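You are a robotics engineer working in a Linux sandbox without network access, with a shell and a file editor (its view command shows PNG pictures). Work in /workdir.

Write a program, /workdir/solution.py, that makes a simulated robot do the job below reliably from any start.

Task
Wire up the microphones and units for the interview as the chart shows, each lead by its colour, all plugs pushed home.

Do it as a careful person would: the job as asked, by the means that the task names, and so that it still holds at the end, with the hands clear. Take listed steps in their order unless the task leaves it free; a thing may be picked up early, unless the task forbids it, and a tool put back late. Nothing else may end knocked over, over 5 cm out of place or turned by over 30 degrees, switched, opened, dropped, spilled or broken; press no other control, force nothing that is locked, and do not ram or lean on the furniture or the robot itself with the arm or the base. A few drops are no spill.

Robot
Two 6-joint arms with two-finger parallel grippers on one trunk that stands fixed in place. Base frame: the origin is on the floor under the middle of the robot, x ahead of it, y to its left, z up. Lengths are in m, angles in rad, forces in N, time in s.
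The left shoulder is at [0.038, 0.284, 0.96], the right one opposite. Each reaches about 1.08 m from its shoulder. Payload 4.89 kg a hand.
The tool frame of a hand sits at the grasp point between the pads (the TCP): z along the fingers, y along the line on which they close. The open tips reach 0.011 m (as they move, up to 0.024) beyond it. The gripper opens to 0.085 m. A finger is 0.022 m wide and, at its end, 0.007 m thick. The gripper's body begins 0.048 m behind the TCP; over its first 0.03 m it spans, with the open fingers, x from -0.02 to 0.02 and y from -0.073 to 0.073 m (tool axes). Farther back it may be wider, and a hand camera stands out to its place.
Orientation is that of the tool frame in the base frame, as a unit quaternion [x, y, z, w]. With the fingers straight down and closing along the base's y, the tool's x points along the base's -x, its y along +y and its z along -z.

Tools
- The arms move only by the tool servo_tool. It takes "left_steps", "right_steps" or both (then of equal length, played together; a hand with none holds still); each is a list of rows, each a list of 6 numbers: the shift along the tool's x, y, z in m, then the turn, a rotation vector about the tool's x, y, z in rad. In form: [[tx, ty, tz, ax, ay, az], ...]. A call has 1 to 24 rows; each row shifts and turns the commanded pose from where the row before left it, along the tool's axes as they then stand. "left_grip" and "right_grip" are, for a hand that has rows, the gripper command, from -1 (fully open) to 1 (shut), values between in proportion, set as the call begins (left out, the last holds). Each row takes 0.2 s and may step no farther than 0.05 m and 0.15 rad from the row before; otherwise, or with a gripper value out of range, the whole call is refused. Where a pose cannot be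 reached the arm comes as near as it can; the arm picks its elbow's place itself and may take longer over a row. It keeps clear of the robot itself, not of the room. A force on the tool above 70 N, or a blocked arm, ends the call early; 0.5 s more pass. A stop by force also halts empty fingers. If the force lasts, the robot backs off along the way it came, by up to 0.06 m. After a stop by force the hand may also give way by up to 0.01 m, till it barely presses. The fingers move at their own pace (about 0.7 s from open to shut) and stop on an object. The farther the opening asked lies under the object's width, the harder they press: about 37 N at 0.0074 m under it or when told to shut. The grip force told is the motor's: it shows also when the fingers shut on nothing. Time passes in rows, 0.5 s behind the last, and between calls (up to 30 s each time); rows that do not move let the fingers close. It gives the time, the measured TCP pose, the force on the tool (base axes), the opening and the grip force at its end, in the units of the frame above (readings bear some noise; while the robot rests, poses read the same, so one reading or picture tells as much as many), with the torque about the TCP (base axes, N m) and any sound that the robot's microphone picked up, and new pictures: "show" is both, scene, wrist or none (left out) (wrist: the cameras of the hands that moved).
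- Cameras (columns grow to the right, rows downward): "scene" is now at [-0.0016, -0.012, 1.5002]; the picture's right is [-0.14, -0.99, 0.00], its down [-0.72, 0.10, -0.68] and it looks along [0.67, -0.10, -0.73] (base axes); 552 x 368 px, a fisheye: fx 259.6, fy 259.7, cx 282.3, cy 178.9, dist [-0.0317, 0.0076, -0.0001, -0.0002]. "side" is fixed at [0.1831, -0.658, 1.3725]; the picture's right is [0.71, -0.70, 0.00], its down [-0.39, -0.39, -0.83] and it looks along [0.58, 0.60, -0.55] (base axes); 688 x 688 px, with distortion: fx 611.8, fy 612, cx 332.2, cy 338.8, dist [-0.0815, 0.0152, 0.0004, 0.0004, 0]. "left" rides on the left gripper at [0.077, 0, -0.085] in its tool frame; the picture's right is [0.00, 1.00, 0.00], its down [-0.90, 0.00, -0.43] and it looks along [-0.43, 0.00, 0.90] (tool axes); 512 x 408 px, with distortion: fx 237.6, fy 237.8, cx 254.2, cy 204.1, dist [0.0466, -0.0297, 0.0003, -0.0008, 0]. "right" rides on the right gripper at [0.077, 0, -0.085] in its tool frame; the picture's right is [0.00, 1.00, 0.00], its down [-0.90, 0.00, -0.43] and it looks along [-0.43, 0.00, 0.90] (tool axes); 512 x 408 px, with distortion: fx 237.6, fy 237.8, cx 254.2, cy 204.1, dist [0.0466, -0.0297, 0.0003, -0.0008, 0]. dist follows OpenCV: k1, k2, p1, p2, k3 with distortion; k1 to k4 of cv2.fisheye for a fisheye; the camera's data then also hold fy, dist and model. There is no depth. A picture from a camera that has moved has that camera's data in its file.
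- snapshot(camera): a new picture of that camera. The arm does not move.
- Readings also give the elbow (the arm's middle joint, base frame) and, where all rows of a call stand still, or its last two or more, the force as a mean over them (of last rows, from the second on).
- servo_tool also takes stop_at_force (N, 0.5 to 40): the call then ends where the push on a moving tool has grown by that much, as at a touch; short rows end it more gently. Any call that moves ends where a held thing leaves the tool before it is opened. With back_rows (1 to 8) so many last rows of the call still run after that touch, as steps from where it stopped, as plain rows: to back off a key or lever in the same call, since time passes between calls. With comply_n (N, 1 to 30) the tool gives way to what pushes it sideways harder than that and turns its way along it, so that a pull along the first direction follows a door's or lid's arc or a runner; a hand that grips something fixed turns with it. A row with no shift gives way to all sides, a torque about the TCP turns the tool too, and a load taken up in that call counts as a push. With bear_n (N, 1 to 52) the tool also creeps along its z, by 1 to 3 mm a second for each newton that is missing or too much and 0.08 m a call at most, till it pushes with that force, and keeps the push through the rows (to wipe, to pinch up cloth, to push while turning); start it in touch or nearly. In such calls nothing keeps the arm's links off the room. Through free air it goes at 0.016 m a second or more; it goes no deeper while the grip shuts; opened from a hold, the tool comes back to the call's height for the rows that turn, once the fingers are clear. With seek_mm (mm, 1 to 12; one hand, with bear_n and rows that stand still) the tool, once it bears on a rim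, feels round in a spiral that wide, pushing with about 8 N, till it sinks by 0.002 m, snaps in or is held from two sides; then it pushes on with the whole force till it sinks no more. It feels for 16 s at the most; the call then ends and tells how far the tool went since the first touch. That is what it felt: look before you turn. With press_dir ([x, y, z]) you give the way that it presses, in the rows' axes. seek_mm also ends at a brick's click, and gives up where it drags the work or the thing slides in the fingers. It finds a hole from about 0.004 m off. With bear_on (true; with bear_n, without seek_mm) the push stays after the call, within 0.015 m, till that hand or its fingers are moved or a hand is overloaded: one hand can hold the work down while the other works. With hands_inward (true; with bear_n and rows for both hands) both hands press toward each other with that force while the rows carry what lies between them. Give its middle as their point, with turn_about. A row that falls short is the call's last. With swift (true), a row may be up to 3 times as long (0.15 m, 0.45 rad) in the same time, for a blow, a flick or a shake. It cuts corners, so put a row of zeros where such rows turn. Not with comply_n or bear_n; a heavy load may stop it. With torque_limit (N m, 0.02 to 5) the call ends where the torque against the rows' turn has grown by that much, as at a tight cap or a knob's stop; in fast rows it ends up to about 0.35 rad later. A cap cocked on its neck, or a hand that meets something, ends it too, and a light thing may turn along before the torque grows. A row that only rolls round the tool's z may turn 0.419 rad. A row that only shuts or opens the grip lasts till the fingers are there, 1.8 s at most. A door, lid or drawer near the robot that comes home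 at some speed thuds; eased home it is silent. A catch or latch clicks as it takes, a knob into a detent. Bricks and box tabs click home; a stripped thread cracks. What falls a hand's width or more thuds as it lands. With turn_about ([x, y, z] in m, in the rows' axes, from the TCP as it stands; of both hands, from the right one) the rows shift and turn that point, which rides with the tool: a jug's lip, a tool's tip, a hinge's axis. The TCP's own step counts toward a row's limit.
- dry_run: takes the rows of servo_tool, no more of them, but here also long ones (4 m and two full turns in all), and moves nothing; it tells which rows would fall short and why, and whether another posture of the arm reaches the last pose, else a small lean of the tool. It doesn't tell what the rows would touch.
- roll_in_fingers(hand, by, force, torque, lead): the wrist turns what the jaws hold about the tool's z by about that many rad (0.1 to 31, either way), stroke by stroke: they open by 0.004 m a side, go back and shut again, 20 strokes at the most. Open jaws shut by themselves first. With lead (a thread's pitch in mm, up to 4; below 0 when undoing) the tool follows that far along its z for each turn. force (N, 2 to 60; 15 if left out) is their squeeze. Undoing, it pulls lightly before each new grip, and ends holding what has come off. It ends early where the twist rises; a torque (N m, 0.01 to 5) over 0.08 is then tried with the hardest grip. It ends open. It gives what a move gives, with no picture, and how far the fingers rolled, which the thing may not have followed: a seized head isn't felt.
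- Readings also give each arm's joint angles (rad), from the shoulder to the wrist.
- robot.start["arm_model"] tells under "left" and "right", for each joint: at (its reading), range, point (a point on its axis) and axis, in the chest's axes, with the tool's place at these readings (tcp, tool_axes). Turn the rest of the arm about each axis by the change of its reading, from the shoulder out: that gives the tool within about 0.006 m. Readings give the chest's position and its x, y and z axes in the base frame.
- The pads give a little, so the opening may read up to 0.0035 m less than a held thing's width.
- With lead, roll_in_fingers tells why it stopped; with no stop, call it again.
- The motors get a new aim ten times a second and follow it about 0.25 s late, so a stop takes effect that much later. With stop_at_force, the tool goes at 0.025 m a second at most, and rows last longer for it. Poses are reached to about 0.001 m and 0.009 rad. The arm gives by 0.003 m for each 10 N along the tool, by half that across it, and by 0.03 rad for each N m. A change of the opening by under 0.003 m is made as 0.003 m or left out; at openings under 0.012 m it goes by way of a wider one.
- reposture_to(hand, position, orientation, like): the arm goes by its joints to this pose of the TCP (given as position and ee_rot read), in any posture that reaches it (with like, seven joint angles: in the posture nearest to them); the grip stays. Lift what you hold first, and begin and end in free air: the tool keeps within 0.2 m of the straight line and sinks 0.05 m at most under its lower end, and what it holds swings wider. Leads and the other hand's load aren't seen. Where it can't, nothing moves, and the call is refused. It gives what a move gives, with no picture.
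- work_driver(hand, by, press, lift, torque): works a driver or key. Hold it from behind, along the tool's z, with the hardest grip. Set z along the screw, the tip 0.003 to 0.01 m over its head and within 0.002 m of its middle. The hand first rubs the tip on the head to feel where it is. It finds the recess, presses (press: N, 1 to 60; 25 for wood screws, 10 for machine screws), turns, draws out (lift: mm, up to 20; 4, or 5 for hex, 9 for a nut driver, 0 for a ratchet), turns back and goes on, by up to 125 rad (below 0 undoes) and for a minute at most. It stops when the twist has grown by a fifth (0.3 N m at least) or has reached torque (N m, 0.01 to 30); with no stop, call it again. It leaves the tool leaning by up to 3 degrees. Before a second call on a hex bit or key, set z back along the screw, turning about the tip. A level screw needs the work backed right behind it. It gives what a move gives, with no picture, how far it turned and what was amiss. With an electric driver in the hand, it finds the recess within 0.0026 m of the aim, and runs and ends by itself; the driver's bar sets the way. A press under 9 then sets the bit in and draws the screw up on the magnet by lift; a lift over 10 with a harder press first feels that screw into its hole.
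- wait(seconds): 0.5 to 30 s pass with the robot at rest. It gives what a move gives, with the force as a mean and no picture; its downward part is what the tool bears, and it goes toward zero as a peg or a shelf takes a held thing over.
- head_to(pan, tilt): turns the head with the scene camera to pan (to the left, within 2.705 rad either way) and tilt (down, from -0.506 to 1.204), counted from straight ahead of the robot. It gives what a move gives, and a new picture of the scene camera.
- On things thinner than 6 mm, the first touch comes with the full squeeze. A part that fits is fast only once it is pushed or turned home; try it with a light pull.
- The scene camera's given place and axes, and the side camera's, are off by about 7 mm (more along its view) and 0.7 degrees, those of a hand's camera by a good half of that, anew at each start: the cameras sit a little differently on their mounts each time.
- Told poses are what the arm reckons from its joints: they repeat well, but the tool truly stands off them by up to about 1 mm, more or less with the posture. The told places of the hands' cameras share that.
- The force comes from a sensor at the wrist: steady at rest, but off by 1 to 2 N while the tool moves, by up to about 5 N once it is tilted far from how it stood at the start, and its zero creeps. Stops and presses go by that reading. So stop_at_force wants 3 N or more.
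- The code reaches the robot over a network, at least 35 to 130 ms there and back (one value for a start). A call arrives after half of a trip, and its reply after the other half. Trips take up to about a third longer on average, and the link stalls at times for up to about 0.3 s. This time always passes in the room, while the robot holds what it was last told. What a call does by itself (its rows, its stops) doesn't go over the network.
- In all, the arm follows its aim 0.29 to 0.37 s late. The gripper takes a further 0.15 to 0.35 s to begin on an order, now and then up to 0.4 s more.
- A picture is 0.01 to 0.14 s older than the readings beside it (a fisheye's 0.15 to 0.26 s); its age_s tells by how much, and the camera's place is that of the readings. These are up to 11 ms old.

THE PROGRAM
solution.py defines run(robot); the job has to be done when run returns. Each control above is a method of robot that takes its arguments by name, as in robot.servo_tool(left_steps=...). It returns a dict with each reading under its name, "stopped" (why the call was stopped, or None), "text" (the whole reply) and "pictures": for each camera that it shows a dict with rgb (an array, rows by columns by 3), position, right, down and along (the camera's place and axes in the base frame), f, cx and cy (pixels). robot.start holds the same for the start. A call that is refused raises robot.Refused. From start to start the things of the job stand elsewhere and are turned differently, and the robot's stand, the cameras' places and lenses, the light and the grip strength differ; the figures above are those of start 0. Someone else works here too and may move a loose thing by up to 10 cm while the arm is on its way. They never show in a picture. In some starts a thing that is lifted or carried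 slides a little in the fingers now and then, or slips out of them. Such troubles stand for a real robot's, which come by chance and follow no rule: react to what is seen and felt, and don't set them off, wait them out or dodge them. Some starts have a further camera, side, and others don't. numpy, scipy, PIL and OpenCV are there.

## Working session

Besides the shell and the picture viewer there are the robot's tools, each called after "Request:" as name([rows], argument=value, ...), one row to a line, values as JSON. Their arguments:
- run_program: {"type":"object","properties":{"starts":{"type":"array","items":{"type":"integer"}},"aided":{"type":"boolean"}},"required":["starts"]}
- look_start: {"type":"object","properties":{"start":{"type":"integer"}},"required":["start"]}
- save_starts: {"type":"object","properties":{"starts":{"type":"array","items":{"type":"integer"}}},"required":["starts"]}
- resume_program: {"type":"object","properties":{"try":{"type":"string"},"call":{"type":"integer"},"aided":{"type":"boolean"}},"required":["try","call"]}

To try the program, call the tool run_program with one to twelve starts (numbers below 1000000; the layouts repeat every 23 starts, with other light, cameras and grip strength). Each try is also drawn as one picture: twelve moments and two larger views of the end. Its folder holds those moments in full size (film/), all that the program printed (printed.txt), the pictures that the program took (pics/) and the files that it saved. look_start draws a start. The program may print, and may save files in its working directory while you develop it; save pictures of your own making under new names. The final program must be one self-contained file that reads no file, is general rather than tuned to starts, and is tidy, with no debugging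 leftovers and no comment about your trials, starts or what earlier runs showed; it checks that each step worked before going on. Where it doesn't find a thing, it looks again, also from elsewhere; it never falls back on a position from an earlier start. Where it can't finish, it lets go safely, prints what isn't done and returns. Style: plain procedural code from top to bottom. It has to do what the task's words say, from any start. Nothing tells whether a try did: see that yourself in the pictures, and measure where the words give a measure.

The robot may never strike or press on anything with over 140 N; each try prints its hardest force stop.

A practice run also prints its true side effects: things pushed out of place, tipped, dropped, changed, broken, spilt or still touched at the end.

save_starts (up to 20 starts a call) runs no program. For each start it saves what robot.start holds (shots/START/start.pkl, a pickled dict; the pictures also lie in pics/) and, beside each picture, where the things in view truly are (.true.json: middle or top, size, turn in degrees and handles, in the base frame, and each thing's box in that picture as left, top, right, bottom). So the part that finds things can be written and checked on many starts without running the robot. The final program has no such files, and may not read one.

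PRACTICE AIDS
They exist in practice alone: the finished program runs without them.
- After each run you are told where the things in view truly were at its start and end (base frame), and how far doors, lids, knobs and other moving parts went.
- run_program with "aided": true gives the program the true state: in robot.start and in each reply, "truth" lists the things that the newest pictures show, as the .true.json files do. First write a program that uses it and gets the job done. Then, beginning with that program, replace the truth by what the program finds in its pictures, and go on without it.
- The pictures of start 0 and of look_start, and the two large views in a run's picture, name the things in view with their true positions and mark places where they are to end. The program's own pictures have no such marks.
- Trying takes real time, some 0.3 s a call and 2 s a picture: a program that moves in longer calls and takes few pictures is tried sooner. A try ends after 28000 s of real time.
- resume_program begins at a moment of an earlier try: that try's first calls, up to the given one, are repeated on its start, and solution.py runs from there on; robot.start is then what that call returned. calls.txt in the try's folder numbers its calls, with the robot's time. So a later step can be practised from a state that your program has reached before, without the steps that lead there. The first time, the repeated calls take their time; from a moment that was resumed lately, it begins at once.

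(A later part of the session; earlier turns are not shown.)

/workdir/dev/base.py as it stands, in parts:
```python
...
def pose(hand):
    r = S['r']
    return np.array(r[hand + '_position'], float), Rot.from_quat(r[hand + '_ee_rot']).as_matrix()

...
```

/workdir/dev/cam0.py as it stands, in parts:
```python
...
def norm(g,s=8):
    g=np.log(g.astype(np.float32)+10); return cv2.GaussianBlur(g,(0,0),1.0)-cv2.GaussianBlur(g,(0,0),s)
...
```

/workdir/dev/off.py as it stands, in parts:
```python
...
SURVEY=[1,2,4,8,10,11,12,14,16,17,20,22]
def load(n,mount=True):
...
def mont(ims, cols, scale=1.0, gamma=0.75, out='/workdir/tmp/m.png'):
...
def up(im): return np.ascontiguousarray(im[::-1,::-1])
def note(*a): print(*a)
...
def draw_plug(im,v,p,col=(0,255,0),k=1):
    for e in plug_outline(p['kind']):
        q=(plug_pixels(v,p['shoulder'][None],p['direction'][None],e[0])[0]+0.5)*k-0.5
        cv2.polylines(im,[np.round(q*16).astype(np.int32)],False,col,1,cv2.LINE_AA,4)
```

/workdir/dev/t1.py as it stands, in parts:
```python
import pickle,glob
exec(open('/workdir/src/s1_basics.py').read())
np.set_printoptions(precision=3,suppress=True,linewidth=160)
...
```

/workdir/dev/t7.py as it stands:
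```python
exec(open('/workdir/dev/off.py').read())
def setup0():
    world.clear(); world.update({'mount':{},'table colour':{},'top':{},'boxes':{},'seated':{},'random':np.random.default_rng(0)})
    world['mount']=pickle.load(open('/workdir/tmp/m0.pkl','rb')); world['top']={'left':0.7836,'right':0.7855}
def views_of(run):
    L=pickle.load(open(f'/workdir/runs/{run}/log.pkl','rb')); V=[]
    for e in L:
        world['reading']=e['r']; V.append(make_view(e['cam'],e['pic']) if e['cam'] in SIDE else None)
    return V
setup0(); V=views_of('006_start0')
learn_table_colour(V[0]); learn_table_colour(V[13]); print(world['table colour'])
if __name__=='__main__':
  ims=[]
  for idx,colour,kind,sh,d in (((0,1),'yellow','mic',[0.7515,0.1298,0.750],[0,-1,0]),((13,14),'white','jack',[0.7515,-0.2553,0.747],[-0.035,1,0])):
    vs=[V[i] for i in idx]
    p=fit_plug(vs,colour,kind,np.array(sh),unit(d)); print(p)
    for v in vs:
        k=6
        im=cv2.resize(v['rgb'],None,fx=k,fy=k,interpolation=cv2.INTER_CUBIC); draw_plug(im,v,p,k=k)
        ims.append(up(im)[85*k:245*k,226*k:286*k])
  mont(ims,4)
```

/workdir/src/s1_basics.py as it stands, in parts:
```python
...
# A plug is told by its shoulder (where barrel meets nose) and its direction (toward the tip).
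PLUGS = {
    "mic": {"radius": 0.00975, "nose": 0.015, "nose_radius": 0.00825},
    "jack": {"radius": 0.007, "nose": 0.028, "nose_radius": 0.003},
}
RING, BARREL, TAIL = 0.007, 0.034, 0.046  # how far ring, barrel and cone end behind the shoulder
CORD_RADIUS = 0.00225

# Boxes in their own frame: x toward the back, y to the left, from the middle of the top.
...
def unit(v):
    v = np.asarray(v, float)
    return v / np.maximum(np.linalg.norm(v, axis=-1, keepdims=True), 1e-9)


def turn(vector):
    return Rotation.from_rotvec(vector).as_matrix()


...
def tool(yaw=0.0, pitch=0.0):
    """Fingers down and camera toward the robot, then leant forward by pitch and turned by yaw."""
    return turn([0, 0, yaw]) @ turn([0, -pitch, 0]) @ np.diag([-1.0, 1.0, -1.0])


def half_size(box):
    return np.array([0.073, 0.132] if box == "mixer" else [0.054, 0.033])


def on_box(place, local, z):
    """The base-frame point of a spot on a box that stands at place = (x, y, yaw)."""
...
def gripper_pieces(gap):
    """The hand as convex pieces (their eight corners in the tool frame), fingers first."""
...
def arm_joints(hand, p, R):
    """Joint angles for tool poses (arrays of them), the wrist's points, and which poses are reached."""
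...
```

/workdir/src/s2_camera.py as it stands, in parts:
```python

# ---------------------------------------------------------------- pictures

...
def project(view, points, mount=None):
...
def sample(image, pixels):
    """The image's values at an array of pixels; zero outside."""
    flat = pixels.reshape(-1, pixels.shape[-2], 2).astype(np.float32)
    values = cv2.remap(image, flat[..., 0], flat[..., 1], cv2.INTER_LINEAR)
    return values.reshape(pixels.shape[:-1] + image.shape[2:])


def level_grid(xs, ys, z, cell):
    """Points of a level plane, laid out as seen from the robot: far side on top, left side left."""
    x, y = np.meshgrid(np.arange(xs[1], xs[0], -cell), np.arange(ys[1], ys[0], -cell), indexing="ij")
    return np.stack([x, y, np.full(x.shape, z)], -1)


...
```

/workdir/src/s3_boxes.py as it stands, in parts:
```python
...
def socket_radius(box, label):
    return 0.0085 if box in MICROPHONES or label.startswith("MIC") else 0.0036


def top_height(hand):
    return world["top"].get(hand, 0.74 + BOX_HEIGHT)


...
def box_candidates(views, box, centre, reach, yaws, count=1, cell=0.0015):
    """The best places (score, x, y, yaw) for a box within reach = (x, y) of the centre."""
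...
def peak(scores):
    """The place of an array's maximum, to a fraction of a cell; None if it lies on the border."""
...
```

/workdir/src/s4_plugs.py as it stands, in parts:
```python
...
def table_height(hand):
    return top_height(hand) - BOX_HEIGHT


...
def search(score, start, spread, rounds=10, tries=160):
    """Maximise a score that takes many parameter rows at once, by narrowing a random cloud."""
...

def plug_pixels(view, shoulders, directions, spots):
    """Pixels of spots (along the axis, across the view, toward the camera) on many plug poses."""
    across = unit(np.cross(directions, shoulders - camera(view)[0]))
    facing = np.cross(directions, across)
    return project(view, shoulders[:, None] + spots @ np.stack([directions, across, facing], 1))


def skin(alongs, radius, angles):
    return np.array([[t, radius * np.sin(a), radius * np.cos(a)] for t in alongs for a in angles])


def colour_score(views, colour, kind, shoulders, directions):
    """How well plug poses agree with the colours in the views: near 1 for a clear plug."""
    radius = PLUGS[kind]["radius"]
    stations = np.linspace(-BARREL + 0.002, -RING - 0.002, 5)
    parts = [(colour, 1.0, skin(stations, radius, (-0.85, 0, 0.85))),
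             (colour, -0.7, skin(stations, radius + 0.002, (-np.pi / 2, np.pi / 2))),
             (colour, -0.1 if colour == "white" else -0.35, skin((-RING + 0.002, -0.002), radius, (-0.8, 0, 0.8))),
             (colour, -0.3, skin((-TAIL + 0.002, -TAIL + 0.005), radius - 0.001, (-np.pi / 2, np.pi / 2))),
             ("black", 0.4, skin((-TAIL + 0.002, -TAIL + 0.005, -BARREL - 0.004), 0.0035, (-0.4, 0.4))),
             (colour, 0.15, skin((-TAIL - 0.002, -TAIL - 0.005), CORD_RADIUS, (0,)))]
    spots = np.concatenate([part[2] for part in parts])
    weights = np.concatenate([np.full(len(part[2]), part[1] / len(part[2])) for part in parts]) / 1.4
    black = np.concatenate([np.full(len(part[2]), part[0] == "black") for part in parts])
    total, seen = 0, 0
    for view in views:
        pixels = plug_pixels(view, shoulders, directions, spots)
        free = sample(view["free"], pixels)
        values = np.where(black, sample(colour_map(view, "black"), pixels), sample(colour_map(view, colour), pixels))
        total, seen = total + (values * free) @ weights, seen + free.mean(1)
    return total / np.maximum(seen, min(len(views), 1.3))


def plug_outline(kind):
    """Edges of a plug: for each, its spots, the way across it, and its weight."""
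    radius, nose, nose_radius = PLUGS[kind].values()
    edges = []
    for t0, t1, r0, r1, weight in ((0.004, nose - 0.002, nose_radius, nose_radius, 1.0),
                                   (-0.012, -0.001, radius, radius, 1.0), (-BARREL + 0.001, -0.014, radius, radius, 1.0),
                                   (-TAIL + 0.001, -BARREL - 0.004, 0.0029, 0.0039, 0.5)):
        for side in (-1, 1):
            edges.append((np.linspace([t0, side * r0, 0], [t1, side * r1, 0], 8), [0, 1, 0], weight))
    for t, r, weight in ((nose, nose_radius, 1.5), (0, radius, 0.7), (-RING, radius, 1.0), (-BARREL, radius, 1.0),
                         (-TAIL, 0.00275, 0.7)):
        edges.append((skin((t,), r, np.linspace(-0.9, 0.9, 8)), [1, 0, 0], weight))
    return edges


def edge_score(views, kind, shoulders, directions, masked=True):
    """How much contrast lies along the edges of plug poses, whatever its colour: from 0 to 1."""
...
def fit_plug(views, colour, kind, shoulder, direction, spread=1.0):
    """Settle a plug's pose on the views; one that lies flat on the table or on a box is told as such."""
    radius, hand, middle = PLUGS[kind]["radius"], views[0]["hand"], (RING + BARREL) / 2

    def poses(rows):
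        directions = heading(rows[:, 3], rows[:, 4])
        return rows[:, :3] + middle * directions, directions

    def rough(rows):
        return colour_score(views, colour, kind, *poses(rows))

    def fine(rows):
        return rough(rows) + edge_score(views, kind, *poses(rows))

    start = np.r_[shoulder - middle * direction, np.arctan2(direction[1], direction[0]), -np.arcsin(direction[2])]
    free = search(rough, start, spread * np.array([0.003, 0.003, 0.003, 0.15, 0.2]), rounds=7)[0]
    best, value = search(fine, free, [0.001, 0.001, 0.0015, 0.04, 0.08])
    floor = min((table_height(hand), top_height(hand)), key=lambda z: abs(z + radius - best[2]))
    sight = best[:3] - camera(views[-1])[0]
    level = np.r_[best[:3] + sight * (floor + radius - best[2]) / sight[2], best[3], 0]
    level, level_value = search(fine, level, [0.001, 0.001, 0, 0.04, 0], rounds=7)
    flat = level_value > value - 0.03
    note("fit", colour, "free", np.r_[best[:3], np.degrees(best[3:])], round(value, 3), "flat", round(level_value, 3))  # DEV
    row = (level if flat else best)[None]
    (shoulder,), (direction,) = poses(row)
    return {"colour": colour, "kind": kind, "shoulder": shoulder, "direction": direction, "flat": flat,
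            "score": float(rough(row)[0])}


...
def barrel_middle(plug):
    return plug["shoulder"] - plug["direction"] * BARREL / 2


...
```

```bash
cd /workdir; python3 - <<'E'
s=open('src/s1_basics.py').read()
a=s.index('PLUGS = {');b=s.index('CORD_RADIUS')
s=s[:a]+'''PLUGS = {
    "mic": {"radius": 0.0097, "barrel": 0.0338, "nose": 0.0148, "nose_radius": 0.0078},
    "jack": {"radius": 0.0069, "barrel": 0.0328, "nose": 0.0288, "nose_radius": 0.0028},
}
RING, CONE = 0.007, 0.0117  # lengths of the metal ring at the barrel's front and of the black cone behind it
MIDDLE = 0.020  # from the shoulder back to the middle of the coloured part
'''+s[b:]
open('src/s1_basics.py','w').write(s)
s=open('src/s4_plugs.py').read()
a=s.index('    radius = PLUGS[kind]["radius"]\n    stations');b=s.index('    spots = np.concatenate([part[2]')
s=s[:a]+'''    radius, barrel = PLUGS[kind]["radius"], PLUGS[kind]["barrel"]
    stations, tail = np.linspace(-barrel + 0.002, -RING - 0.002, 5), -barrel - CONE
    parts = [(colour, 1.0, skin(stations, radius, (-0.85, 0, 0.85))),
             (colour, -0.7, skin(stations, radius + 0.002, (-np.pi / 2, np.pi / 2))),
             (colour, -0.1 if colour == "white" else -0.35, skin((-RING + 0.002, -0.002), radius, (-0.8, 0, 0.8))),
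             (colour, -0.3, skin((tail + 0.002, tail + 0.005), radius - 0.001, (-np.pi / 2, np.pi / 2))),
             ("black", 0.4, skin((tail + 0.002, tail + 0.005, tail + 0.008), 0.0035, (-0.4, 0.4))),
             (colour, 0.15, skin((tail - 0.002, tail - 0.005), CORD_RADIUS, (0,)))]
'''+s[b:]
a=s.index('    radius, nose, nose_radius = PLUGS');b=s.index('        edges.append((skin((t,)')
s=s[:a]+'''    radius, barrel, nose, nose_radius = PLUGS[kind].values()
    edges = []
    for t0, t1, r0, r1, weight in ((0.004, nose - 0.002, nose_radius, nose_radius, 0.7),
                                   (-0.012, -0.001, radius, radius, 1.0), (0.001 - barrel, -0.014, radius, radius, 1.0),
                                   (0.001 - barrel - CONE, -0.004 - barrel, 0.0033, 0.0043, 0.5)):
        for side in (-1, 1):
            edges.append((np.linspace([t0, side * r0, 0], [t1, side * r1, 0], 8), [0, 1, 0], weight))
    for t, r, weight in ((nose, nose_radius, 1.5), (0, radius, 0.7), (-RING, radius, 1.0), (-barrel, radius, 1.0),
                         (-barrel - CONE, 0.003, 1.0)):
'''+s[b:]
s=s.replace('''radius, hand, middle = PLUGS[kind]["radius"], views[0]["hand"], (RING + BARREL) / 2''','''radius, hand = PLUGS[kind]["radius"], views[0]["hand"]''')
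s=s.replace('+ middle * directions','+ MIDDLE * directions').replace('shoulder - middle * direction','shoulder - MIDDLE * direction').replace('* BARREL / 2','* MIDDLE')
open('src/s4_plugs.py','w').write(s)
E
grep -n "BARREL\|TAIL" src/*.py
cat > dev/t9.py <<'E'
__name__='x'
exec(open('/workdir/dev/t7.py').read())
ims=[]
def inhand(v,kind,sh,d):
    p,R=v['tool']; s0=R.T@(sh-p)
    def poses(r): return p+r[:,:3]@R.T, np.stack([np.cos(r[:,3]),0*r[:,3],np.sin(r[:,3])],-1)@R.T
    return poses
for run,sets in (('006_start0',(('mic',(2,3,5,6)),('jack',(15,16,18,19)))),('007_start0',(('mic',(0,1)),('jack',(4,5))))):
  V=views_of(run)
  for kind,idx in sets:
    for i in idx:
        v=V[i]; poses=inhand(v,kind,np.zeros(3),None)
        a=np.radians(50); d=np.array([np.cos(a),0,np.sin(a)]); dn=np.array([-np.sin(a),0,np.cos(a)])
        s0=d*0.0353+dn*(0.0253-PLUGS[kind]['radius'])
        out=[]
        for rep in range(2):
            r,val=search(lambda r: edge_score([v],kind,*poses(r),masked=False),np.r_[s0,a],[.0015,.0007,.0015,.04],rounds=12,tries=240)
            out.append('along %.1f side %.1f down %.1f tilt %.1f val %.2f'%((r[:3]-s0)@d*1000,r[1]*1000,(r[:3]-s0)@dn*1000,np.degrees(r[3]-a),val))
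        print(run,kind,i,' | '.join(out))
        S,D=poses(r[None]);k=4
        im=cv2.resize(v['rgb'],None,fx=k,fy=k,interpolation=cv2.INTER_CUBIC); draw_plug(im,v,{'kind':kind,'shoulder':S[0],'direction':D[0]},k=k)
        ims.append(up(im)[85*k:245*k,231*k:281*k])
mont(ims[:8],8)
E
python3 dev/t9.py; python3 dev/t7.py
```

```text
{'left': array([164., 144., 108.]), 'right': array([161., 135., 103.])}
006_start0 mic 2 along 0.1 side 0.1 down 2.1 tilt -1.0 val 0.58 | along 0.1 side 0.1 down 2.0 tilt -1.0 val 0.58
006_start0 mic 3 along 0.2 side -0.6 down 1.3 tilt -0.6 val 0.62 | along 0.2 side -0.6 down 1.3 tilt -0.5 val 0.62
006_start0 mic 5 along 0.0 side -0.9 down -0.3 tilt 6.7 val 0.64 | along -0.0 side -0.9 down -0.4 tilt 6.7 val 0.64
006_start0 mic 6 along -0.0 side -0.3 down -0.9 tilt 5.8 val 0.62 | along 0.0 side -0.3 down -0.7 tilt 5.7 val 0.62
006_start0 jack 15 along 1.3 side -0.2 down 0.9 tilt -0.3 val 0.64 | along 1.2 side -0.2 down 0.9 tilt -0.3 val 0.64
006_start0 jack 16 along 1.7 side 0.0 down 3.1 tilt -3.1 val 0.67 | along 1.7 side 0.0 down 3.1 tilt -3.1 val 0.67
006_start0 jack 18 along -0.1 side 0.8 down 3.3 tilt -1.7 val 0.69 | along -0.1 side 0.8 down 3.4 tilt -1.7 val 0.69
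006_start0 jack 19 along -0.4 side 0.8 down 2.1 tilt -1.6 val 0.67 | along -0.4 side 0.7 down 2.1 tilt -1.6 val 0.67
007_start0 mic 0 along 0.6 side -0.4 down 2.5 tilt -1.0 val 0.58 | along 0.6 side -0.4 down 2.6 tilt -1.1 val 0.58
007_start0 mic 1 along 1.0 side 0.1 down -0.4 tilt -1.7 val 0.62 | along 1.0 side 0.1 down -0.4 tilt -1.9 val 0.62
007_start0 jack 4 along 0.9 side 0.2 down 0.6 tilt 0.6 val 0.63 | along 0.9 side 0.2 down 0.6 tilt 0.6 val 0.63
007_start0 jack 5 along -0.1 side 0.5 down 0.7 tilt -7.7 val 0.60 | along -0.1 side 0.5 down 0.7 tilt -7.7 val 0.60
{'left': array([164., 144., 108.]), 'right': array([161., 135., 103.])}
fit yellow free [  0.752   0.15    0.746 -89.886  -4.303] 1.568 flat 1.555
{'colour': 'yellow', 'kind': 'mic', 'shoulder': array([0.752, 0.131, 0.749]), 'direction': array([ 0.001, -1.   , -0.   ]), 'flat': True, 'score': 1.0567706591984285}
fit white free [ 0.752 -0.274  0.742 92.208 -4.68 ] 1.637 flat 1.631
{'colour': 'white', 'kind': 'jack', 'shoulder': array([ 0.751, -0.255,  0.748]), 'direction': array([-0.033,  0.999,  0.   ]), 'flat': True, 'score': 1.0211412877376596}
```

```bash
cd /workdir; grep -n "RESULT" runs/007_start0/printed.txt | cut -c1-150; sed -n 8,22p runs/007_start0/printed.txt | cut -c1-220; python3 - <<'E'
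import cv2,numpy as np
ims=[cv2.imread(f'shots/{n}/pics/000_scene.png') for n in (1,11,12,17,14,3)]
cv2.imwrite('tmp/m.png',np.vstack([np.hstack(ims[:3]),np.hstack(ims[3:])]))
E
```

```text
10:RESULT left 0 0 0 tip [-0.3  0.4 -8.2] [-0.6, -0.3, 4.8] []
14:RESULT left 1.5 0 0 tip [ 1.3  0.3 -8.7] [-1.3, 0.4, 3.2] []
18:RESULT left 0 -1.5 0 tip [ 0.9 -0.2 -7.8] [-1.5, 2.4, 3.8] []
22:RESULT left 3 0 0 tip [3.9 0.1 0.5] [-3.1, 0.6, 14.9] []
26:RESULT left 0 3 0 tip [0.6 2.7 0.4] [-2.8, 0.2, 16.3] []
30:RESULT left -4 0 0 tip [-3.1 -0.2  0.1] [-2.4, 1.5, 15.8] []
34:RESULT left 0 0 5 tip [ 0.8  0.1 -5.1] [1.9, -0.7, 6.4] []
38:RESULT left 0 0 -10 tip [ 1.6 -0.1 -5.1] [-3.9, -0.2, 6.2] []
42:RESULT left 0 0 15 tip [-0.3  0.  -3.3] [5.2, -1.0, 7.0] []
46:RESULT seek 6.099999999999994 [ 5.7 -0.3 -5. ] [-4.8, 1.1, 1.4] stopped in row 3 (left hand): it sank and bears again, or is held from two sides; t
47:RESULT rest [ 5.7 -0.3 -5. ] [-3.7, 0.9, 1.3] None [] ['stopped', 'text', 'time', 'left_position', 'left_ee_rot', 'left_force', 'left_mean force', 
61:RESULT right 0 0 0 tip [ 0.2 -0.2 -9.4] [1.0, -0.3, 0.7] []
65:RESULT right 1.5 0 0 tip [ 1.8 -0.4 -9.2] [1.0, -1.4, 0.6] []
69:RESULT right 0 -1.5 0 tip [ 0.2 -0.9 -8.7] [1.5, 1.8, 0.3] []
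73:RESULT right 3 0 0 tip [ 4.3 -0.1  0.2] [0.3, -1.9, 13.2] []
77:RESULT right 0 3 0 tip [1.2 2.7 0.4] [0.1, -2.3, 13.9] []
81:RESULT right -4 0 0 tip [-2.5 -0.3  0.3] [0.8, -1.5, 14.8] []
85:RESULT right 0 0 5 tip [ 0.8 -0.5 -0.1] [2.6, -1.4, 12.9] []
89:RESULT right 0 0 -10 tip [ 2.5 -0.   1. ] [-1.0, -1.4, 14.4] []
93:RESULT right 0 0 15 tip [-0.3 -0.4 -1.2] [2.3, -1.8, 9.5] []
97:RESULT seek 7.700000000000017 [  6.1  -0.1 -30.3] [-1.3, -2.6, 1.8] stopped in row 3 (right hand): it sank and bears again, or is held from two sid
98:RESULT rest [  6.1  -0.1 -30.3] [-1.3, -1.2, 0.3] None [] ['stopped', 'text', 'time', 'left_position', 'left_ee_rot', 'left_force', 'left_mean forc
move left [0.855  0.0275 0.8383] err [ 0.   0.5 -0.2] [-0.25 -0.13  0.03] t 15.9 F [0.0, -1.0, -0.3] [0.07, -0.02, 0.09] gap 0.0196 []
move left [0.855  0.0275 0.8233] err [-0.5  0.6  2.7] [-0.29 -0.24  0.14] t 18.2 F [-0.6, -0.3, 4.8] [0.09, -0.09, 0.09] gap 0.0196 []
RESULT left 0 0 0 tip [-0.3  0.4 -8.2] [-0.6, -0.3, 4.8] []
move left [0.855  0.0275 0.8423] err [ 0.   0.2 -0.1] [-0.29 -0.13  0.14] t 19.7 F [-0.1, -0.3, -1.0] [0.0, -0.1, 0.0] gap 0.0196 []
move left [0.8565 0.0275 0.8383] err [-0.2  0.2  0.3] [-0.29 -0.13  0.14] t 20.6 F [-0.3, -1.0, -0.8] [0.05, -0.1, 0.06] gap 0.0196 []
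move left [0.8565 0.0275 0.8233] err [-0.4  0.4  2.2] [-0.19 -0.24  0.18] t 22.9 F [-1.3, 0.4, 3.2] [0.08, -0.05, 0.07] gap 0.0196 []
RESULT left 1.5 0 0 tip [ 1.3  0.3 -8.7] [-1.3, 0.4, 3.2] []
move left [0.8565 0.0275 0.8423] err [0.3 0.3 0.4] [-0.29 -0.13  0.14] t 24.4 F [-0.7, -1.0, -1.3] [0.07, -0.17, 0.05] gap 0.0196 []
move left [0.855  0.026  0.8383] err [ 0.3 -0.1  0.5] [-0.29 -0.13  0.14] t 25.3 F [-0.3, -0.6, -0.8] [0.03, -0.08, 0.03] gap 0.0196 []
move left [0.855  0.026  0.8233] err [0.7 1.2 3.1] [ 0.03 -0.24  0.25] t 27.6 F [-1.5, 2.4, 3.8] [0.13, -0.12, 0.07] gap 0.0196 []
RESULT left 0 -1.5 0 tip [ 0.9 -0.2 -7.8] [-1.5, 2.4, 3.8] []
move left [0.855  0.026  0.8423] err [ 0.3 -0.1  1.2] [-0.29 -0.13  0.14] t 29.1 F [-0.3, -0.8, -1.5] [0.04, -0.16, 0.05] gap 0.0196 []
move left [0.858  0.0275 0.8383] err [0.7 0.3 0.1] [-0.19  0.01  0.18] t 30.0 F [-0.4, -1.3, -0.4] [0.09, -0.07, 0.12] gap 0.0196 []
move left [0.858  0.0275 0.8233] err [ 0.1  0.3 11.2] [-0.33 -0.96  0.24] t 32.3 F [-3.1, 0.6, 14.9] [0.13, -0.22, 0.12] gap 0.0196 []
RESULT left 3 0 0 tip [3.9 0.1 0.5] [-3.1, 0.6, 14.9] []
```

View /workdir/tmp/m.png

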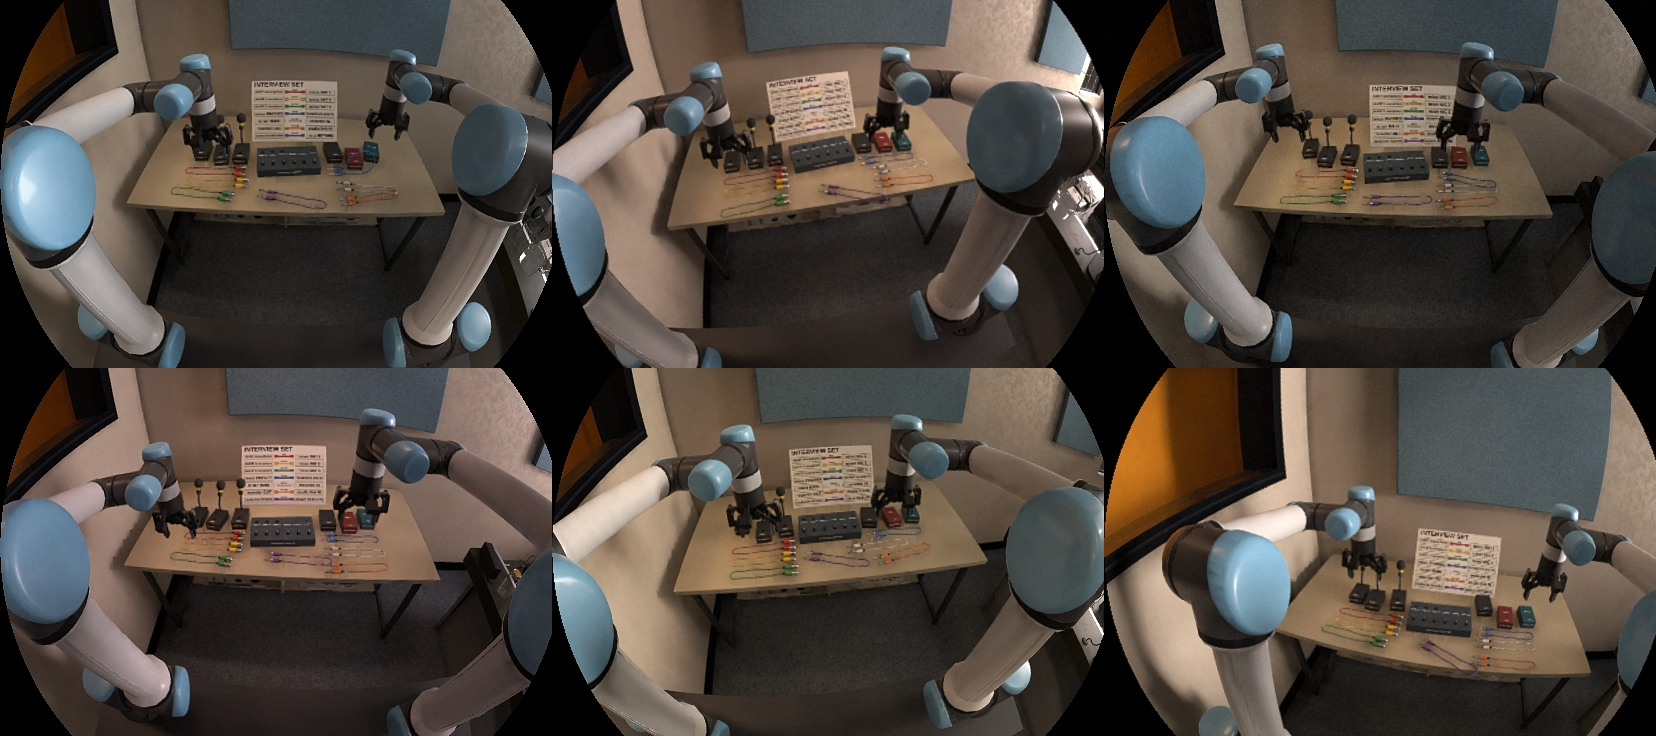

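```bash
cd /workdir; cat > dev/t10.py <<'E'
import pickle,cv2,numpy as np
ims=[]
for n,ym in ((1,0.011),(11,-0.149),(12,0.005),(17,0.053),(14,-0.093)):
    p=pickle.load(open(f'shots/{n}/start.pkl','rb'))['pictures']['scene']
    C=np.c_[p['right'],p['down'],p['along']];K=np.array([[p['f'],0,p['cx']],[0,p['fy'],p['cy']],[0,0,1.]])
    col=[]
    for z in (0.0,0.74):
        x,y=np.meshgrid(np.arange(1.4,0.3,-0.004),np.arange(ym+1.0,ym+0.3,-0.0025),indexing='ij')
        Q=(np.stack([x,y,0*x+z],-1)-p['position'])@C
        uv=cv2.fisheye.distortPoints((Q[...,:2]/Q[...,2:]).reshape(-1,1,2),K,np.array(p['dist'][:4])).reshape(x.shape+(2,)).astype(np.float32)
        im=cv2.remap(p['rgb'],uv[...,0],uv[...,1],cv2.INTER_LINEAR)
        for t in (0.9,0.8,0.7,0.6,0.5):
            j=int((1.0-t)/0.0025); im[::4,j]=(0,255,0); cv2.putText(im,str(t),(j-10,12),0,0.4,(255,255,0))
        col.append(im)
    ims.append(np.vstack(col))
cv2.imwrite('tmp/m.png',(255*(np.hstack(ims)[:,:,::-1]/255.)**0.6).astype(np.uint8))
E
python3 dev/t10.py
```

```text
(no output)
```

View /workdir/tmp/m.png

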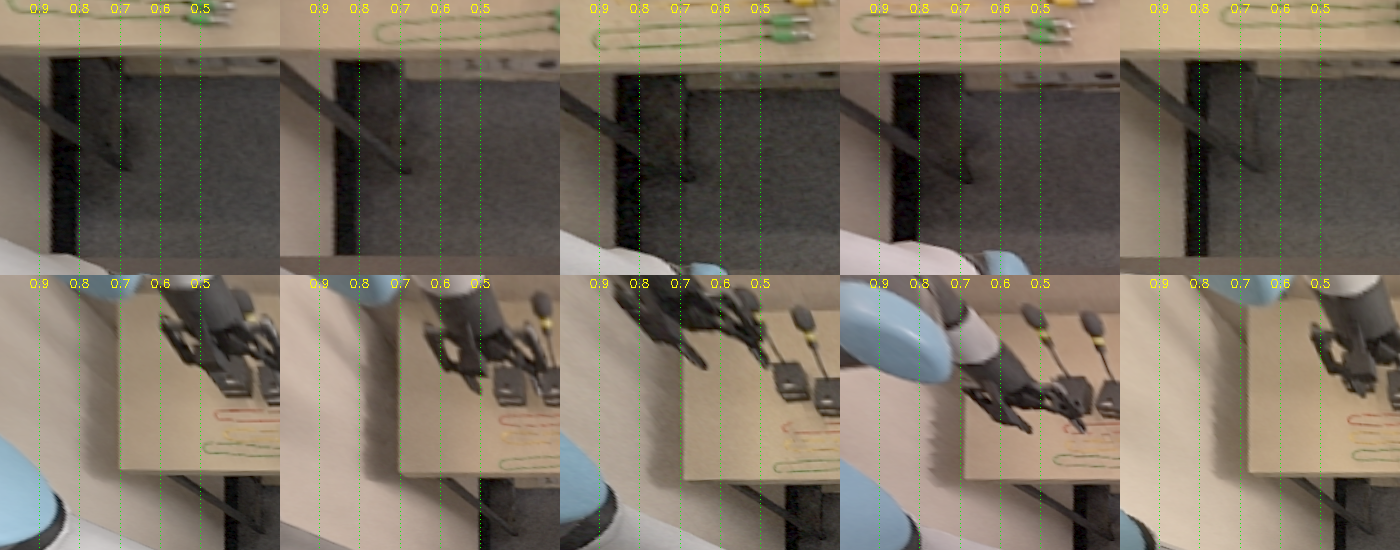

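```bash
cd /workdir
cat > src/s5_plan.py <<'E'

# ---------------------------------------------------------------- planning

def socket_point(hand, socket):
    box, label = socket
    return on_box(world["boxes"][box], SOCKETS[box][label], top_height(hand))


def plug_rods(plug):
    """A plug as rods (end, end, radius)."""
    size, shoulder, direction = PLUGS[plug["kind"]], plug["shoulder"], plug["direction"]
    rear, nose = shoulder - direction * size["barrel"], size["nose"] - size["nose_radius"]
    return [(shoulder - direction * 0.005, rear + direction * 0.005, size["radius"]),
            (shoulder, shoulder + direction * nose, size["nose_radius"]),
            (rear, rear - direction * CONE, 0.004)]


def fixed_rods(hand):
    """Knobs, microphone stalks and heads, and the plugs that are already in."""
    z, rods = top_height(hand), []
    for knob in MIXER_KNOBS:
        spot = on_box(world["boxes"]["mixer"], knob, z + 0.006)
        rods.append((spot, spot, 0.015))
    for name in MICROPHONES:
        if name in world["boxes"]:
            foot, knee, head = (on_box(world["boxes"][name], (x, 0), z + h)
                                for x, h in ((0.038, 0), (0.040, 0.045), (0.077, 0.122)))
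            rods += [(foot, knee, 0.007), (knee, head, 0.015), (head, head, 0.032)]
    for plug in world["seated"].values():
        rods += plug_rods(plug)
    return rods


def rod_distance(points, rods):
    distance = np.full(points.shape[:-1], 1.0)
    for a, b, radius in rods:
        along = np.clip((points - a) @ (b - a) / max((b - a) @ (b - a), 1e-9), 0, 1)
        distance = np.minimum(distance, np.linalg.norm(points - a - along[..., None] * (b - a), axis=-1) - radius)
    return distance


def box_distance(hand, points, skip=None):
    distance = np.full(points.shape[:-1], 1.0)
    for name, (x, y, yaw) in world["boxes"].items():
        if name != skip:
            local = (points - [x, y, top_height(hand)]) @ turn([0, 0, yaw])
            beyond = np.concatenate([np.abs(local[..., :2]) - half_size(name), local[..., 2:]], -1)
            distance = np.minimum(distance, np.linalg.norm(np.maximum(beyond, 0), axis=-1)
                                  + np.minimum(beyond.max(-1), 0))
    return distance


def room_distance(points):
    """Distance to the chart that leans behind the mixer and to the wall on the left."""
    x, y, _ = world["boxes"]["mixer"]
    chart = (x + 0.14 + 0.6 * np.maximum(points[..., 2] - 0.76, 0) - points[..., 0]) * 0.85
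    return np.minimum(np.maximum(chart, np.abs(points[..., 1] - y + 0.1) - 0.28), y + 0.75 - points[..., 1])


def gripper_points(gap):
    """Points on the hand, about a centimetre apart, in the tool frame."""
    points = []
    for piece in gripper_pieces(gap):
        corners = piece.reshape(2, 2, 2, 3)
        counts = [int(np.linalg.norm(np.diff(corners, axis=k), axis=-1).max() / 0.014) + 2 for k in range(3)]
        a, b, c = (np.linspace([1, 0], [0, 1], n) for n in counts)
        points.append(np.einsum("ai,bj,ck,ijkx->abcx", a, b, c, corners).reshape(-1, 3))
    return np.concatenate(points)


def clearance(hand, poses, gap, extra=None):
    """For each tool pose, how near hand and wrist come to anything fixed; -1 where it is out of reach."""
    p, R = np.array([pose[0] for pose in poses]), np.array([pose[1] for pose in poses])
    local = gripper_points(gap)
    if extra is not None:
        local = np.r_[local, extra]
    _, wrist, reached = arm_joints(hand, p, R)
    body = p[:, None] - np.linspace(0.11, 0.27, 7)[:, None] * R[:, None, :, 2]
    points = np.concatenate([p[:, None] + local @ R.transpose(0, 2, 1), body, wrist], 1)
    radii = np.r_[np.zeros(len(local)), np.full(7, 0.042), np.full(3, 0.075)]
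    table = points[..., 2] - table_height(hand) + 0.008
    distance = np.minimum.reduce([box_distance(hand, points), rod_distance(points, fixed_rods(hand)),
                                  room_distance(points), table])
    return np.where(reached, (distance - radii).min(1), -1)


def raised(pose, height):
    return pose[0] + height * UP, pose[1]


def backed_off(pose, distance):
    return pose[0] - distance * pose[1][:, 2], pose[1]


def grasp_pose(plug, lean, roll, shift, gap):
    """Fingertips astride the barrel, leaning back over the cord, the camera above the plug."""
    direction, radius = plug["direction"], PLUGS[plug["kind"]]["radius"]
    across = turn(roll * direction) @ unit(np.cross(UP, direction))
    above = np.cross(direction, across)
    x, z = np.cos(lean) * direction + np.sin(lean) * above, np.sin(lean) * direction - np.cos(lean) * above
    depth = (radius - 0.001 - (gap / 2 + 0.007) * abs(np.sin(roll)) + shift * np.sin(roll)) / np.cos(roll)
    behind = 0.024 + 0.0115 * (np.radians(50) - lean)
    corner = plug["shoulder"] - behind * direction - depth * above + shift * across
    return corner + 0.011 * x - 0.024 * z, np.c_[x, np.cross(z, x), z]


def in_hand(plug, pose):
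    """The plug's shoulder and direction in the tool frame, once the fingers have centred it."""
    p, R = pose
    return (R.T @ (plug["shoulder"] - p)) * [1, 0, 1], unit((R.T @ plug["direction"]) * [1, 0, 1])


def plugging_pose(held, point, yaw):
    """The tool pose that holds the plug upright with its shoulder at the point."""
    shoulder, direction = held
    R = tool(yaw, np.arctan2(direction[0], direction[2]))
    return point - R @ shoulder, R


def release_gap(kind):
    return 2 * PLUGS[kind]["radius"] + 0.009


def plan_plugging(hand, kind, held, socket):
    """The best turn about the vertical for putting a held plug in: (cost, yaw), or None."""
    yaws = np.radians(np.arange(-90, 91, 15))
    homes = [plugging_pose(held, socket_point(hand, socket), yaw) for yaw in yaws]
    poses = [pose for home in homes for pose in (home, raised(home, 0.06), backed_off(home, 0.03), backed_off(home, 0.06))]
    room = clearance(hand, poses, release_gap(kind)).reshape(len(yaws), -1).min(1)
    costs = 0.6 * np.abs(yaws) + 150 * np.maximum(0.012 - room, 0) + 100 * (room < 0.002)
    return (costs.min(), yaws[costs.argmin()]) if costs.min() < 100 else None


def plan_grasps(hand, plug, neighbours, leans):
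    """For each lean that is possible, the best way to take the plug: (cost, lean, roll, shift, gap)."""
    width, plans = 2 * PLUGS[plug["kind"]]["radius"], []
    rods = [rod for other in neighbours for rod in plug_rods(other)]
    rolls = np.radians((0, -7, 7, -13, 13) if plug["kind"] == "mic" else (0, -7, 7))
    for play, shifts in ((0.010, (0, -0.002, 0.002)), (0.006, (0,))):
        gap = width + play
        ways = [(lean, roll, shift, gap) for lean in leans for roll in rolls for shift in shifts]
        poses = [grasp_pose(plug, *way) for way in ways]
        room = np.minimum(clearance(hand, poses, gap), clearance(hand, [raised(pose, 0.05) for pose in poses], gap))
        fingers = gripper_points(gap)
        pads = (fingers[:, 2] > 0) & (np.abs(fingers[:, 1]) < gap / 2 + 0.0075)
        for way, (p, R), free in zip(ways, poses, room):
            near = rod_distance(p + fingers @ R.T, rods)
            cost = (200 * max(0.007 - free, 0) + 150 * max(0.002 - near[pads].min(), 0) + 40 * max(-near.min(), 0)
                    + 3 * abs(way[1]) + 50 * abs(way[2]) + 60 * (0.010 - play))
            if free > 0.0025:
                plans.append((cost, *way))
    return [min(plan for plan in plans if plan[1] == lean) for lean in leans if any(plan[1] == lean for plan in plans)]


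def plan_connection(hand, plugs, neighbours, sockets):
    """Choose plug, grasp and socket together; None if no plug can be taken in a way that can be put in."""
    leans, best = np.radians((45, 52, 38, 31, 24)), None
    pluggings = {}
    for plug in plugs:
        others = [other for other in plugs + neighbours if other is not plug]
        for cost, *way in plan_grasps(hand, plug, others, leans):
            for socket in sockets:
                if (way[0], socket) not in pluggings:
                    held = in_hand(plug, grasp_pose(plug, *way))
                    pluggings[way[0], socket] = plan_plugging(hand, plug["kind"], held, socket)
                if pluggings[way[0], socket]:
                    total = (cost + pluggings[way[0], socket][0] + 2 * abs(way[0] - leans[0])
                             + 0.5 * (not plug["flat"]) + 2.0 * sockets.index(socket))
                    if best is None or total < best["cost"]:
                        best = {"cost": total, "plug": plug, "way": way, "socket": socket, "others": others}
    return best


def between(start, end, count):
    w = Rotation.from_matrix(start[1].T @ end[1]).as_rotvec()
    return [(start[0] + (end[0] - start[0]) * t, start[1] @ turn(w * t)) for t in np.linspace(0, 1, count)]


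def route(hand, goal, gap, extra=None):
    """Poses that lead from where the hand is to the goal, as low as keeps clear of everything."""
    start, options = world["aim"][hand], []
    for height in (0, 0.87, 0.90, 0.93, 0.96, 1.0):
        for upright in (False, True):
            first, last = (raised(pose, max(height - pose[0][2], 0)) for pose in (start, goal))
            halfway = [((first[0] + last[0]) / 2, tool(0, 0.2))] if upright else []
            stops = [start, first] + halfway + [last, goal]
            poses = [pose for a, b in zip(stops, stops[1:]) for pose in between(a, b, 2 if a[1] is b[1] and height else 12)]
            room = clearance(hand, poses, gap, extra)
            joints = arm_joints(hand, np.array([pose[0] for pose in poses]), np.array([pose[1] for pose in poses]))[0]
            margin = room.min() - min(0.02, room[0] - 0.001, room[-1] - 0.001) - (np.abs(np.diff(joints, axis=0)).max() > 2)
            stops = [b for a, b in zip(stops, stops[1:]) if a[1] is not b[1] or np.linalg.norm(a[0] - b[0]) > 1e-6]
            if margin >= 0:
                return stops
            options.append((margin, stops))
    note("no clear route", max(option[0] for option in options))  # DEV
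    return max(options, key=lambda option: option[0])[1]

E
cat >> src/s3_boxes.py <<'E'

def locate_socket(view, socket, reach=0.007):
    """The middle of a socket near where it is expected, by its round rim and its label: (point, clearness)."""
    box, label = socket
    cell, radius = 0.00025, socket_radius(box, label)
    place, (x, y), z = world["boxes"][box], SOCKETS[box][label], top_height(view["hand"])
    half = int((radius + 0.003) / cell)
    span = reach + (half + 0.5) * cell
    grid = on_box(place, level_grid((x - span, x + span), (y - span, y + span), 0, cell)[..., :2], z)
    plan = sample(np.log(view["rgb"].astype(np.float32).mean(-1) + 15), project(view, grid))
    distance = np.hypot(*np.mgrid[-half:half + 1, -half:half + 1]) * cell - radius
    rim = np.exp(-(distance / 0.0006) ** 2 / 2)
    near = (np.abs(distance) < 0.0028).astype(np.float32)
    patterns = []
    for pattern in (near, near * np.tanh(distance / 0.0006), near * rim):
        for earlier in patterns:
            pattern = pattern - earlier * (pattern * earlier).sum()
        patterns.append((pattern / np.linalg.norm(pattern)).astype(np.float32))
    level, step, ridge = (cv2.matchTemplate(plan, pattern, cv2.TM_CCORR) for pattern in patterns)
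    spread = np.maximum(cv2.matchTemplate(plan ** 2, near, cv2.TM_CCORR) - level ** 2, 1e-6)
    round_part = step ** 2 + np.maximum(ridge, 0) ** 2
    at = peak(round_part / np.sqrt(spread))
    if at is None:
        return None, 0.0
    i, j = np.round(at).astype(int)
    point = grid[0, 0] + (at[0] + half) * (grid[1, 0] - grid[0, 0]) + (at[1] + half) * (grid[0, 1] - grid[0, 0])
    return point, float(round_part[i, j] / spread[i, j])

E
cat > dev/t11.py <<'E'
exec(open('/workdir/dev/off.py').read())
for n in SURVEY[:6]:
    L,V=load(n)
    c=box_candidates([V[6],V[8]],'mixer',np.array(world['boxes']['mixer']),(0.01,0.01),world['boxes']['mixer'][2]+np.radians(np.arange(-4,4.1,0.5)),1,0.001)
    world['boxes']['mixer']=c[0][1:]
    print(n,np.array(c[0]))
    for hand,idx in (('left',(6,8,9,10)),('right',(11,13,14,15))):
      for lab in (MIXER_LABELS[1:3] if hand=='left' else MIXER_LABELS[3:5]):
        s0=socket_point(hand,('mixer',lab)); o=''
        for i in idx:
            if sample(V[i]['free'],project(V[i],s0[None]))[0]<1: o+=' '*19; continue
            p,q=locate_socket(V[i],('mixer',lab))
            o+=' (%4.1f %4.1f q%.2f) '%(*((p-s0)[:2]*1000),q) if p is not None else ' none              '
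        print('  %7s'%lab,o)
E
python3 dev/t11.py
```

```text
1 [1.072 0.865 0.005 0.105]
    MIC 2  ( 0.2 -0.6 q0.96)  ( 0.2 -0.7 q0.96)  ( 0.7 -0.5 q0.82)  ( 0.5 -0.5 q0.94) 
    MIC 3  (-0.1 -0.8 q0.96)  ( 0.1 -0.8 q0.96)  ( 0.4 -0.8 q0.71)  ( 0.3 -0.7 q0.95) 
   PHONES  (-0.1 -2.6 q0.91)  (-0.2 -2.1 q0.94)  ( 0.1 -2.3 q0.77)  (-0.1 -2.7 q0.86) 
     MAIN  (-0.2 -3.1 q0.90)  (-0.2 -2.4 q0.94)  (-0.1 -2.7 q0.61)  (-0.2 -3.2 q0.84) 
2 [ 1.064  0.847 -0.046 -0.035]
    MIC 2  ( 0.5 -0.1 q0.97)  ( 0.2 -0.3 q0.96)  ( 0.3 -0.3 q0.81)  ( 0.2 -0.4 q0.93) 
    MIC 3  ( 0.4 -0.2 q0.96)  ( 0.2 -0.3 q0.95)  ( 0.6 -0.4 q0.78)  ( 0.2 -0.3 q0.95) 
   PHONES  (-0.7  0.6 q0.86)  (-0.4  0.8 q0.88)  (-0.5  0.7 q0.80)  (-0.3  0.6 q0.82) 
     MAIN  (-0.9  0.6 q0.86)  (-0.5  0.8 q0.90)  (-0.5  0.6 q0.70)  (-0.1  0.2 q0.80) 
4 [ 1.062  0.846 -0.043  0.096]
    MIC 2  ( 0.1  1.9 q0.96)  (-0.1  1.8 q0.88)  (-0.0  2.0 q0.79)  (-0.0  2.1 q0.95) 
    MIC 3  (-0.2  1.7 q0.95)  (-0.3  1.7 q0.94)  (-0.2  1.7 q0.81)  (-0.3  1.8 q0.95) 
   PHONES  ( 0.1  1.2 q0.97)  ( 0.2  1.5 q0.95)  ( 0.0  1.3 q0.79)  ( 0.1  1.3 q0.93) 
     MAIN  ( 0.2  1.2 q0.96)  (-0.1  1.6 q0.95)  ( 0.1  1.4 q0.82)  ( 0.1  1.4 q0.91) 
8 [ 1.052  0.864 -0.046  0.07 ]
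    MIC 2  ( 0.2 -0.3 q0.87)  ( 0.3 -0.2 q0.92)  ( 0.3 -0.3 q0.69)  ( 0.5 -0.1 q0.86) 
    MIC 3  (-0.1 -0.2 q0.88)  ( 0.2 -0.2 q0.90)  ( 0.4 -0.3 q0.64)  ( 0.3 -0.1 q0.85) 
   PHONES  ( 0.1 -0.4 q0.94)  ( 0.3 -0.4 q0.95)  ( 0.3 -0.4 q0.73)  ( 0.4 -0.7 q0.89) 
     MAIN  ( 0.0 -0.3 q0.92)  ( 0.2 -0.6 q0.97)  (-0.3 -0.5 q0.72)  (-0.0 -0.6 q0.89) 
10 [ 0.993  0.835 -0.041  0.096]
    MIC 2  ( 1.5  0.2 q0.97)  ( 1.3  0.1 q0.94)  ( 1.9  0.3 q0.85)  ( 1.4  0.3 q0.92) 
    MIC 3  ( 1.2  0.1 q0.96)  ( 1.1 -0.2 q0.96)  ( 1.8 -0.2 q0.77)  ( 1.1  0.1 q0.95) 
   PHONES  (-0.7  0.7 q0.87)  (-0.7  1.3 q0.90)  (-0.5  1.1 q0.76)  (-0.5  0.9 q0.86) 
     MAIN  (-0.8  0.9 q0.85)  (-1.0  1.4 q0.90)  (-0.9  1.1 q0.72)  (-0.9  0.8 q0.84) 
11 [ 1.065  0.876 -0.146  0.096]
    MIC 2  (-0.4 -0.1 q0.95)  (-0.2 -0.2 q0.95)  (-0.6 -0.2 q0.76)  (-0.4 -0.3 q0.93) 
    MIC 3  (-0.3 -0.2 q0.95)  (-0.2 -0.4 q0.95)  ( 0.1 -0.5 q0.65)  (-0.3 -0.4 q0.88) 
   PHONES  (-0.8  1.7 q0.87)  (-0.7  1.7 q0.90)  (-0.6  1.6 q0.61)  (-0.8  2.0 q0.86) 
     MAIN  (-0.7  1.7 q0.88)  (-0.7  1.8 q0.93)  (-0.2  1.6 q0.55)  (-1.0  1.8 q0.83) 
```

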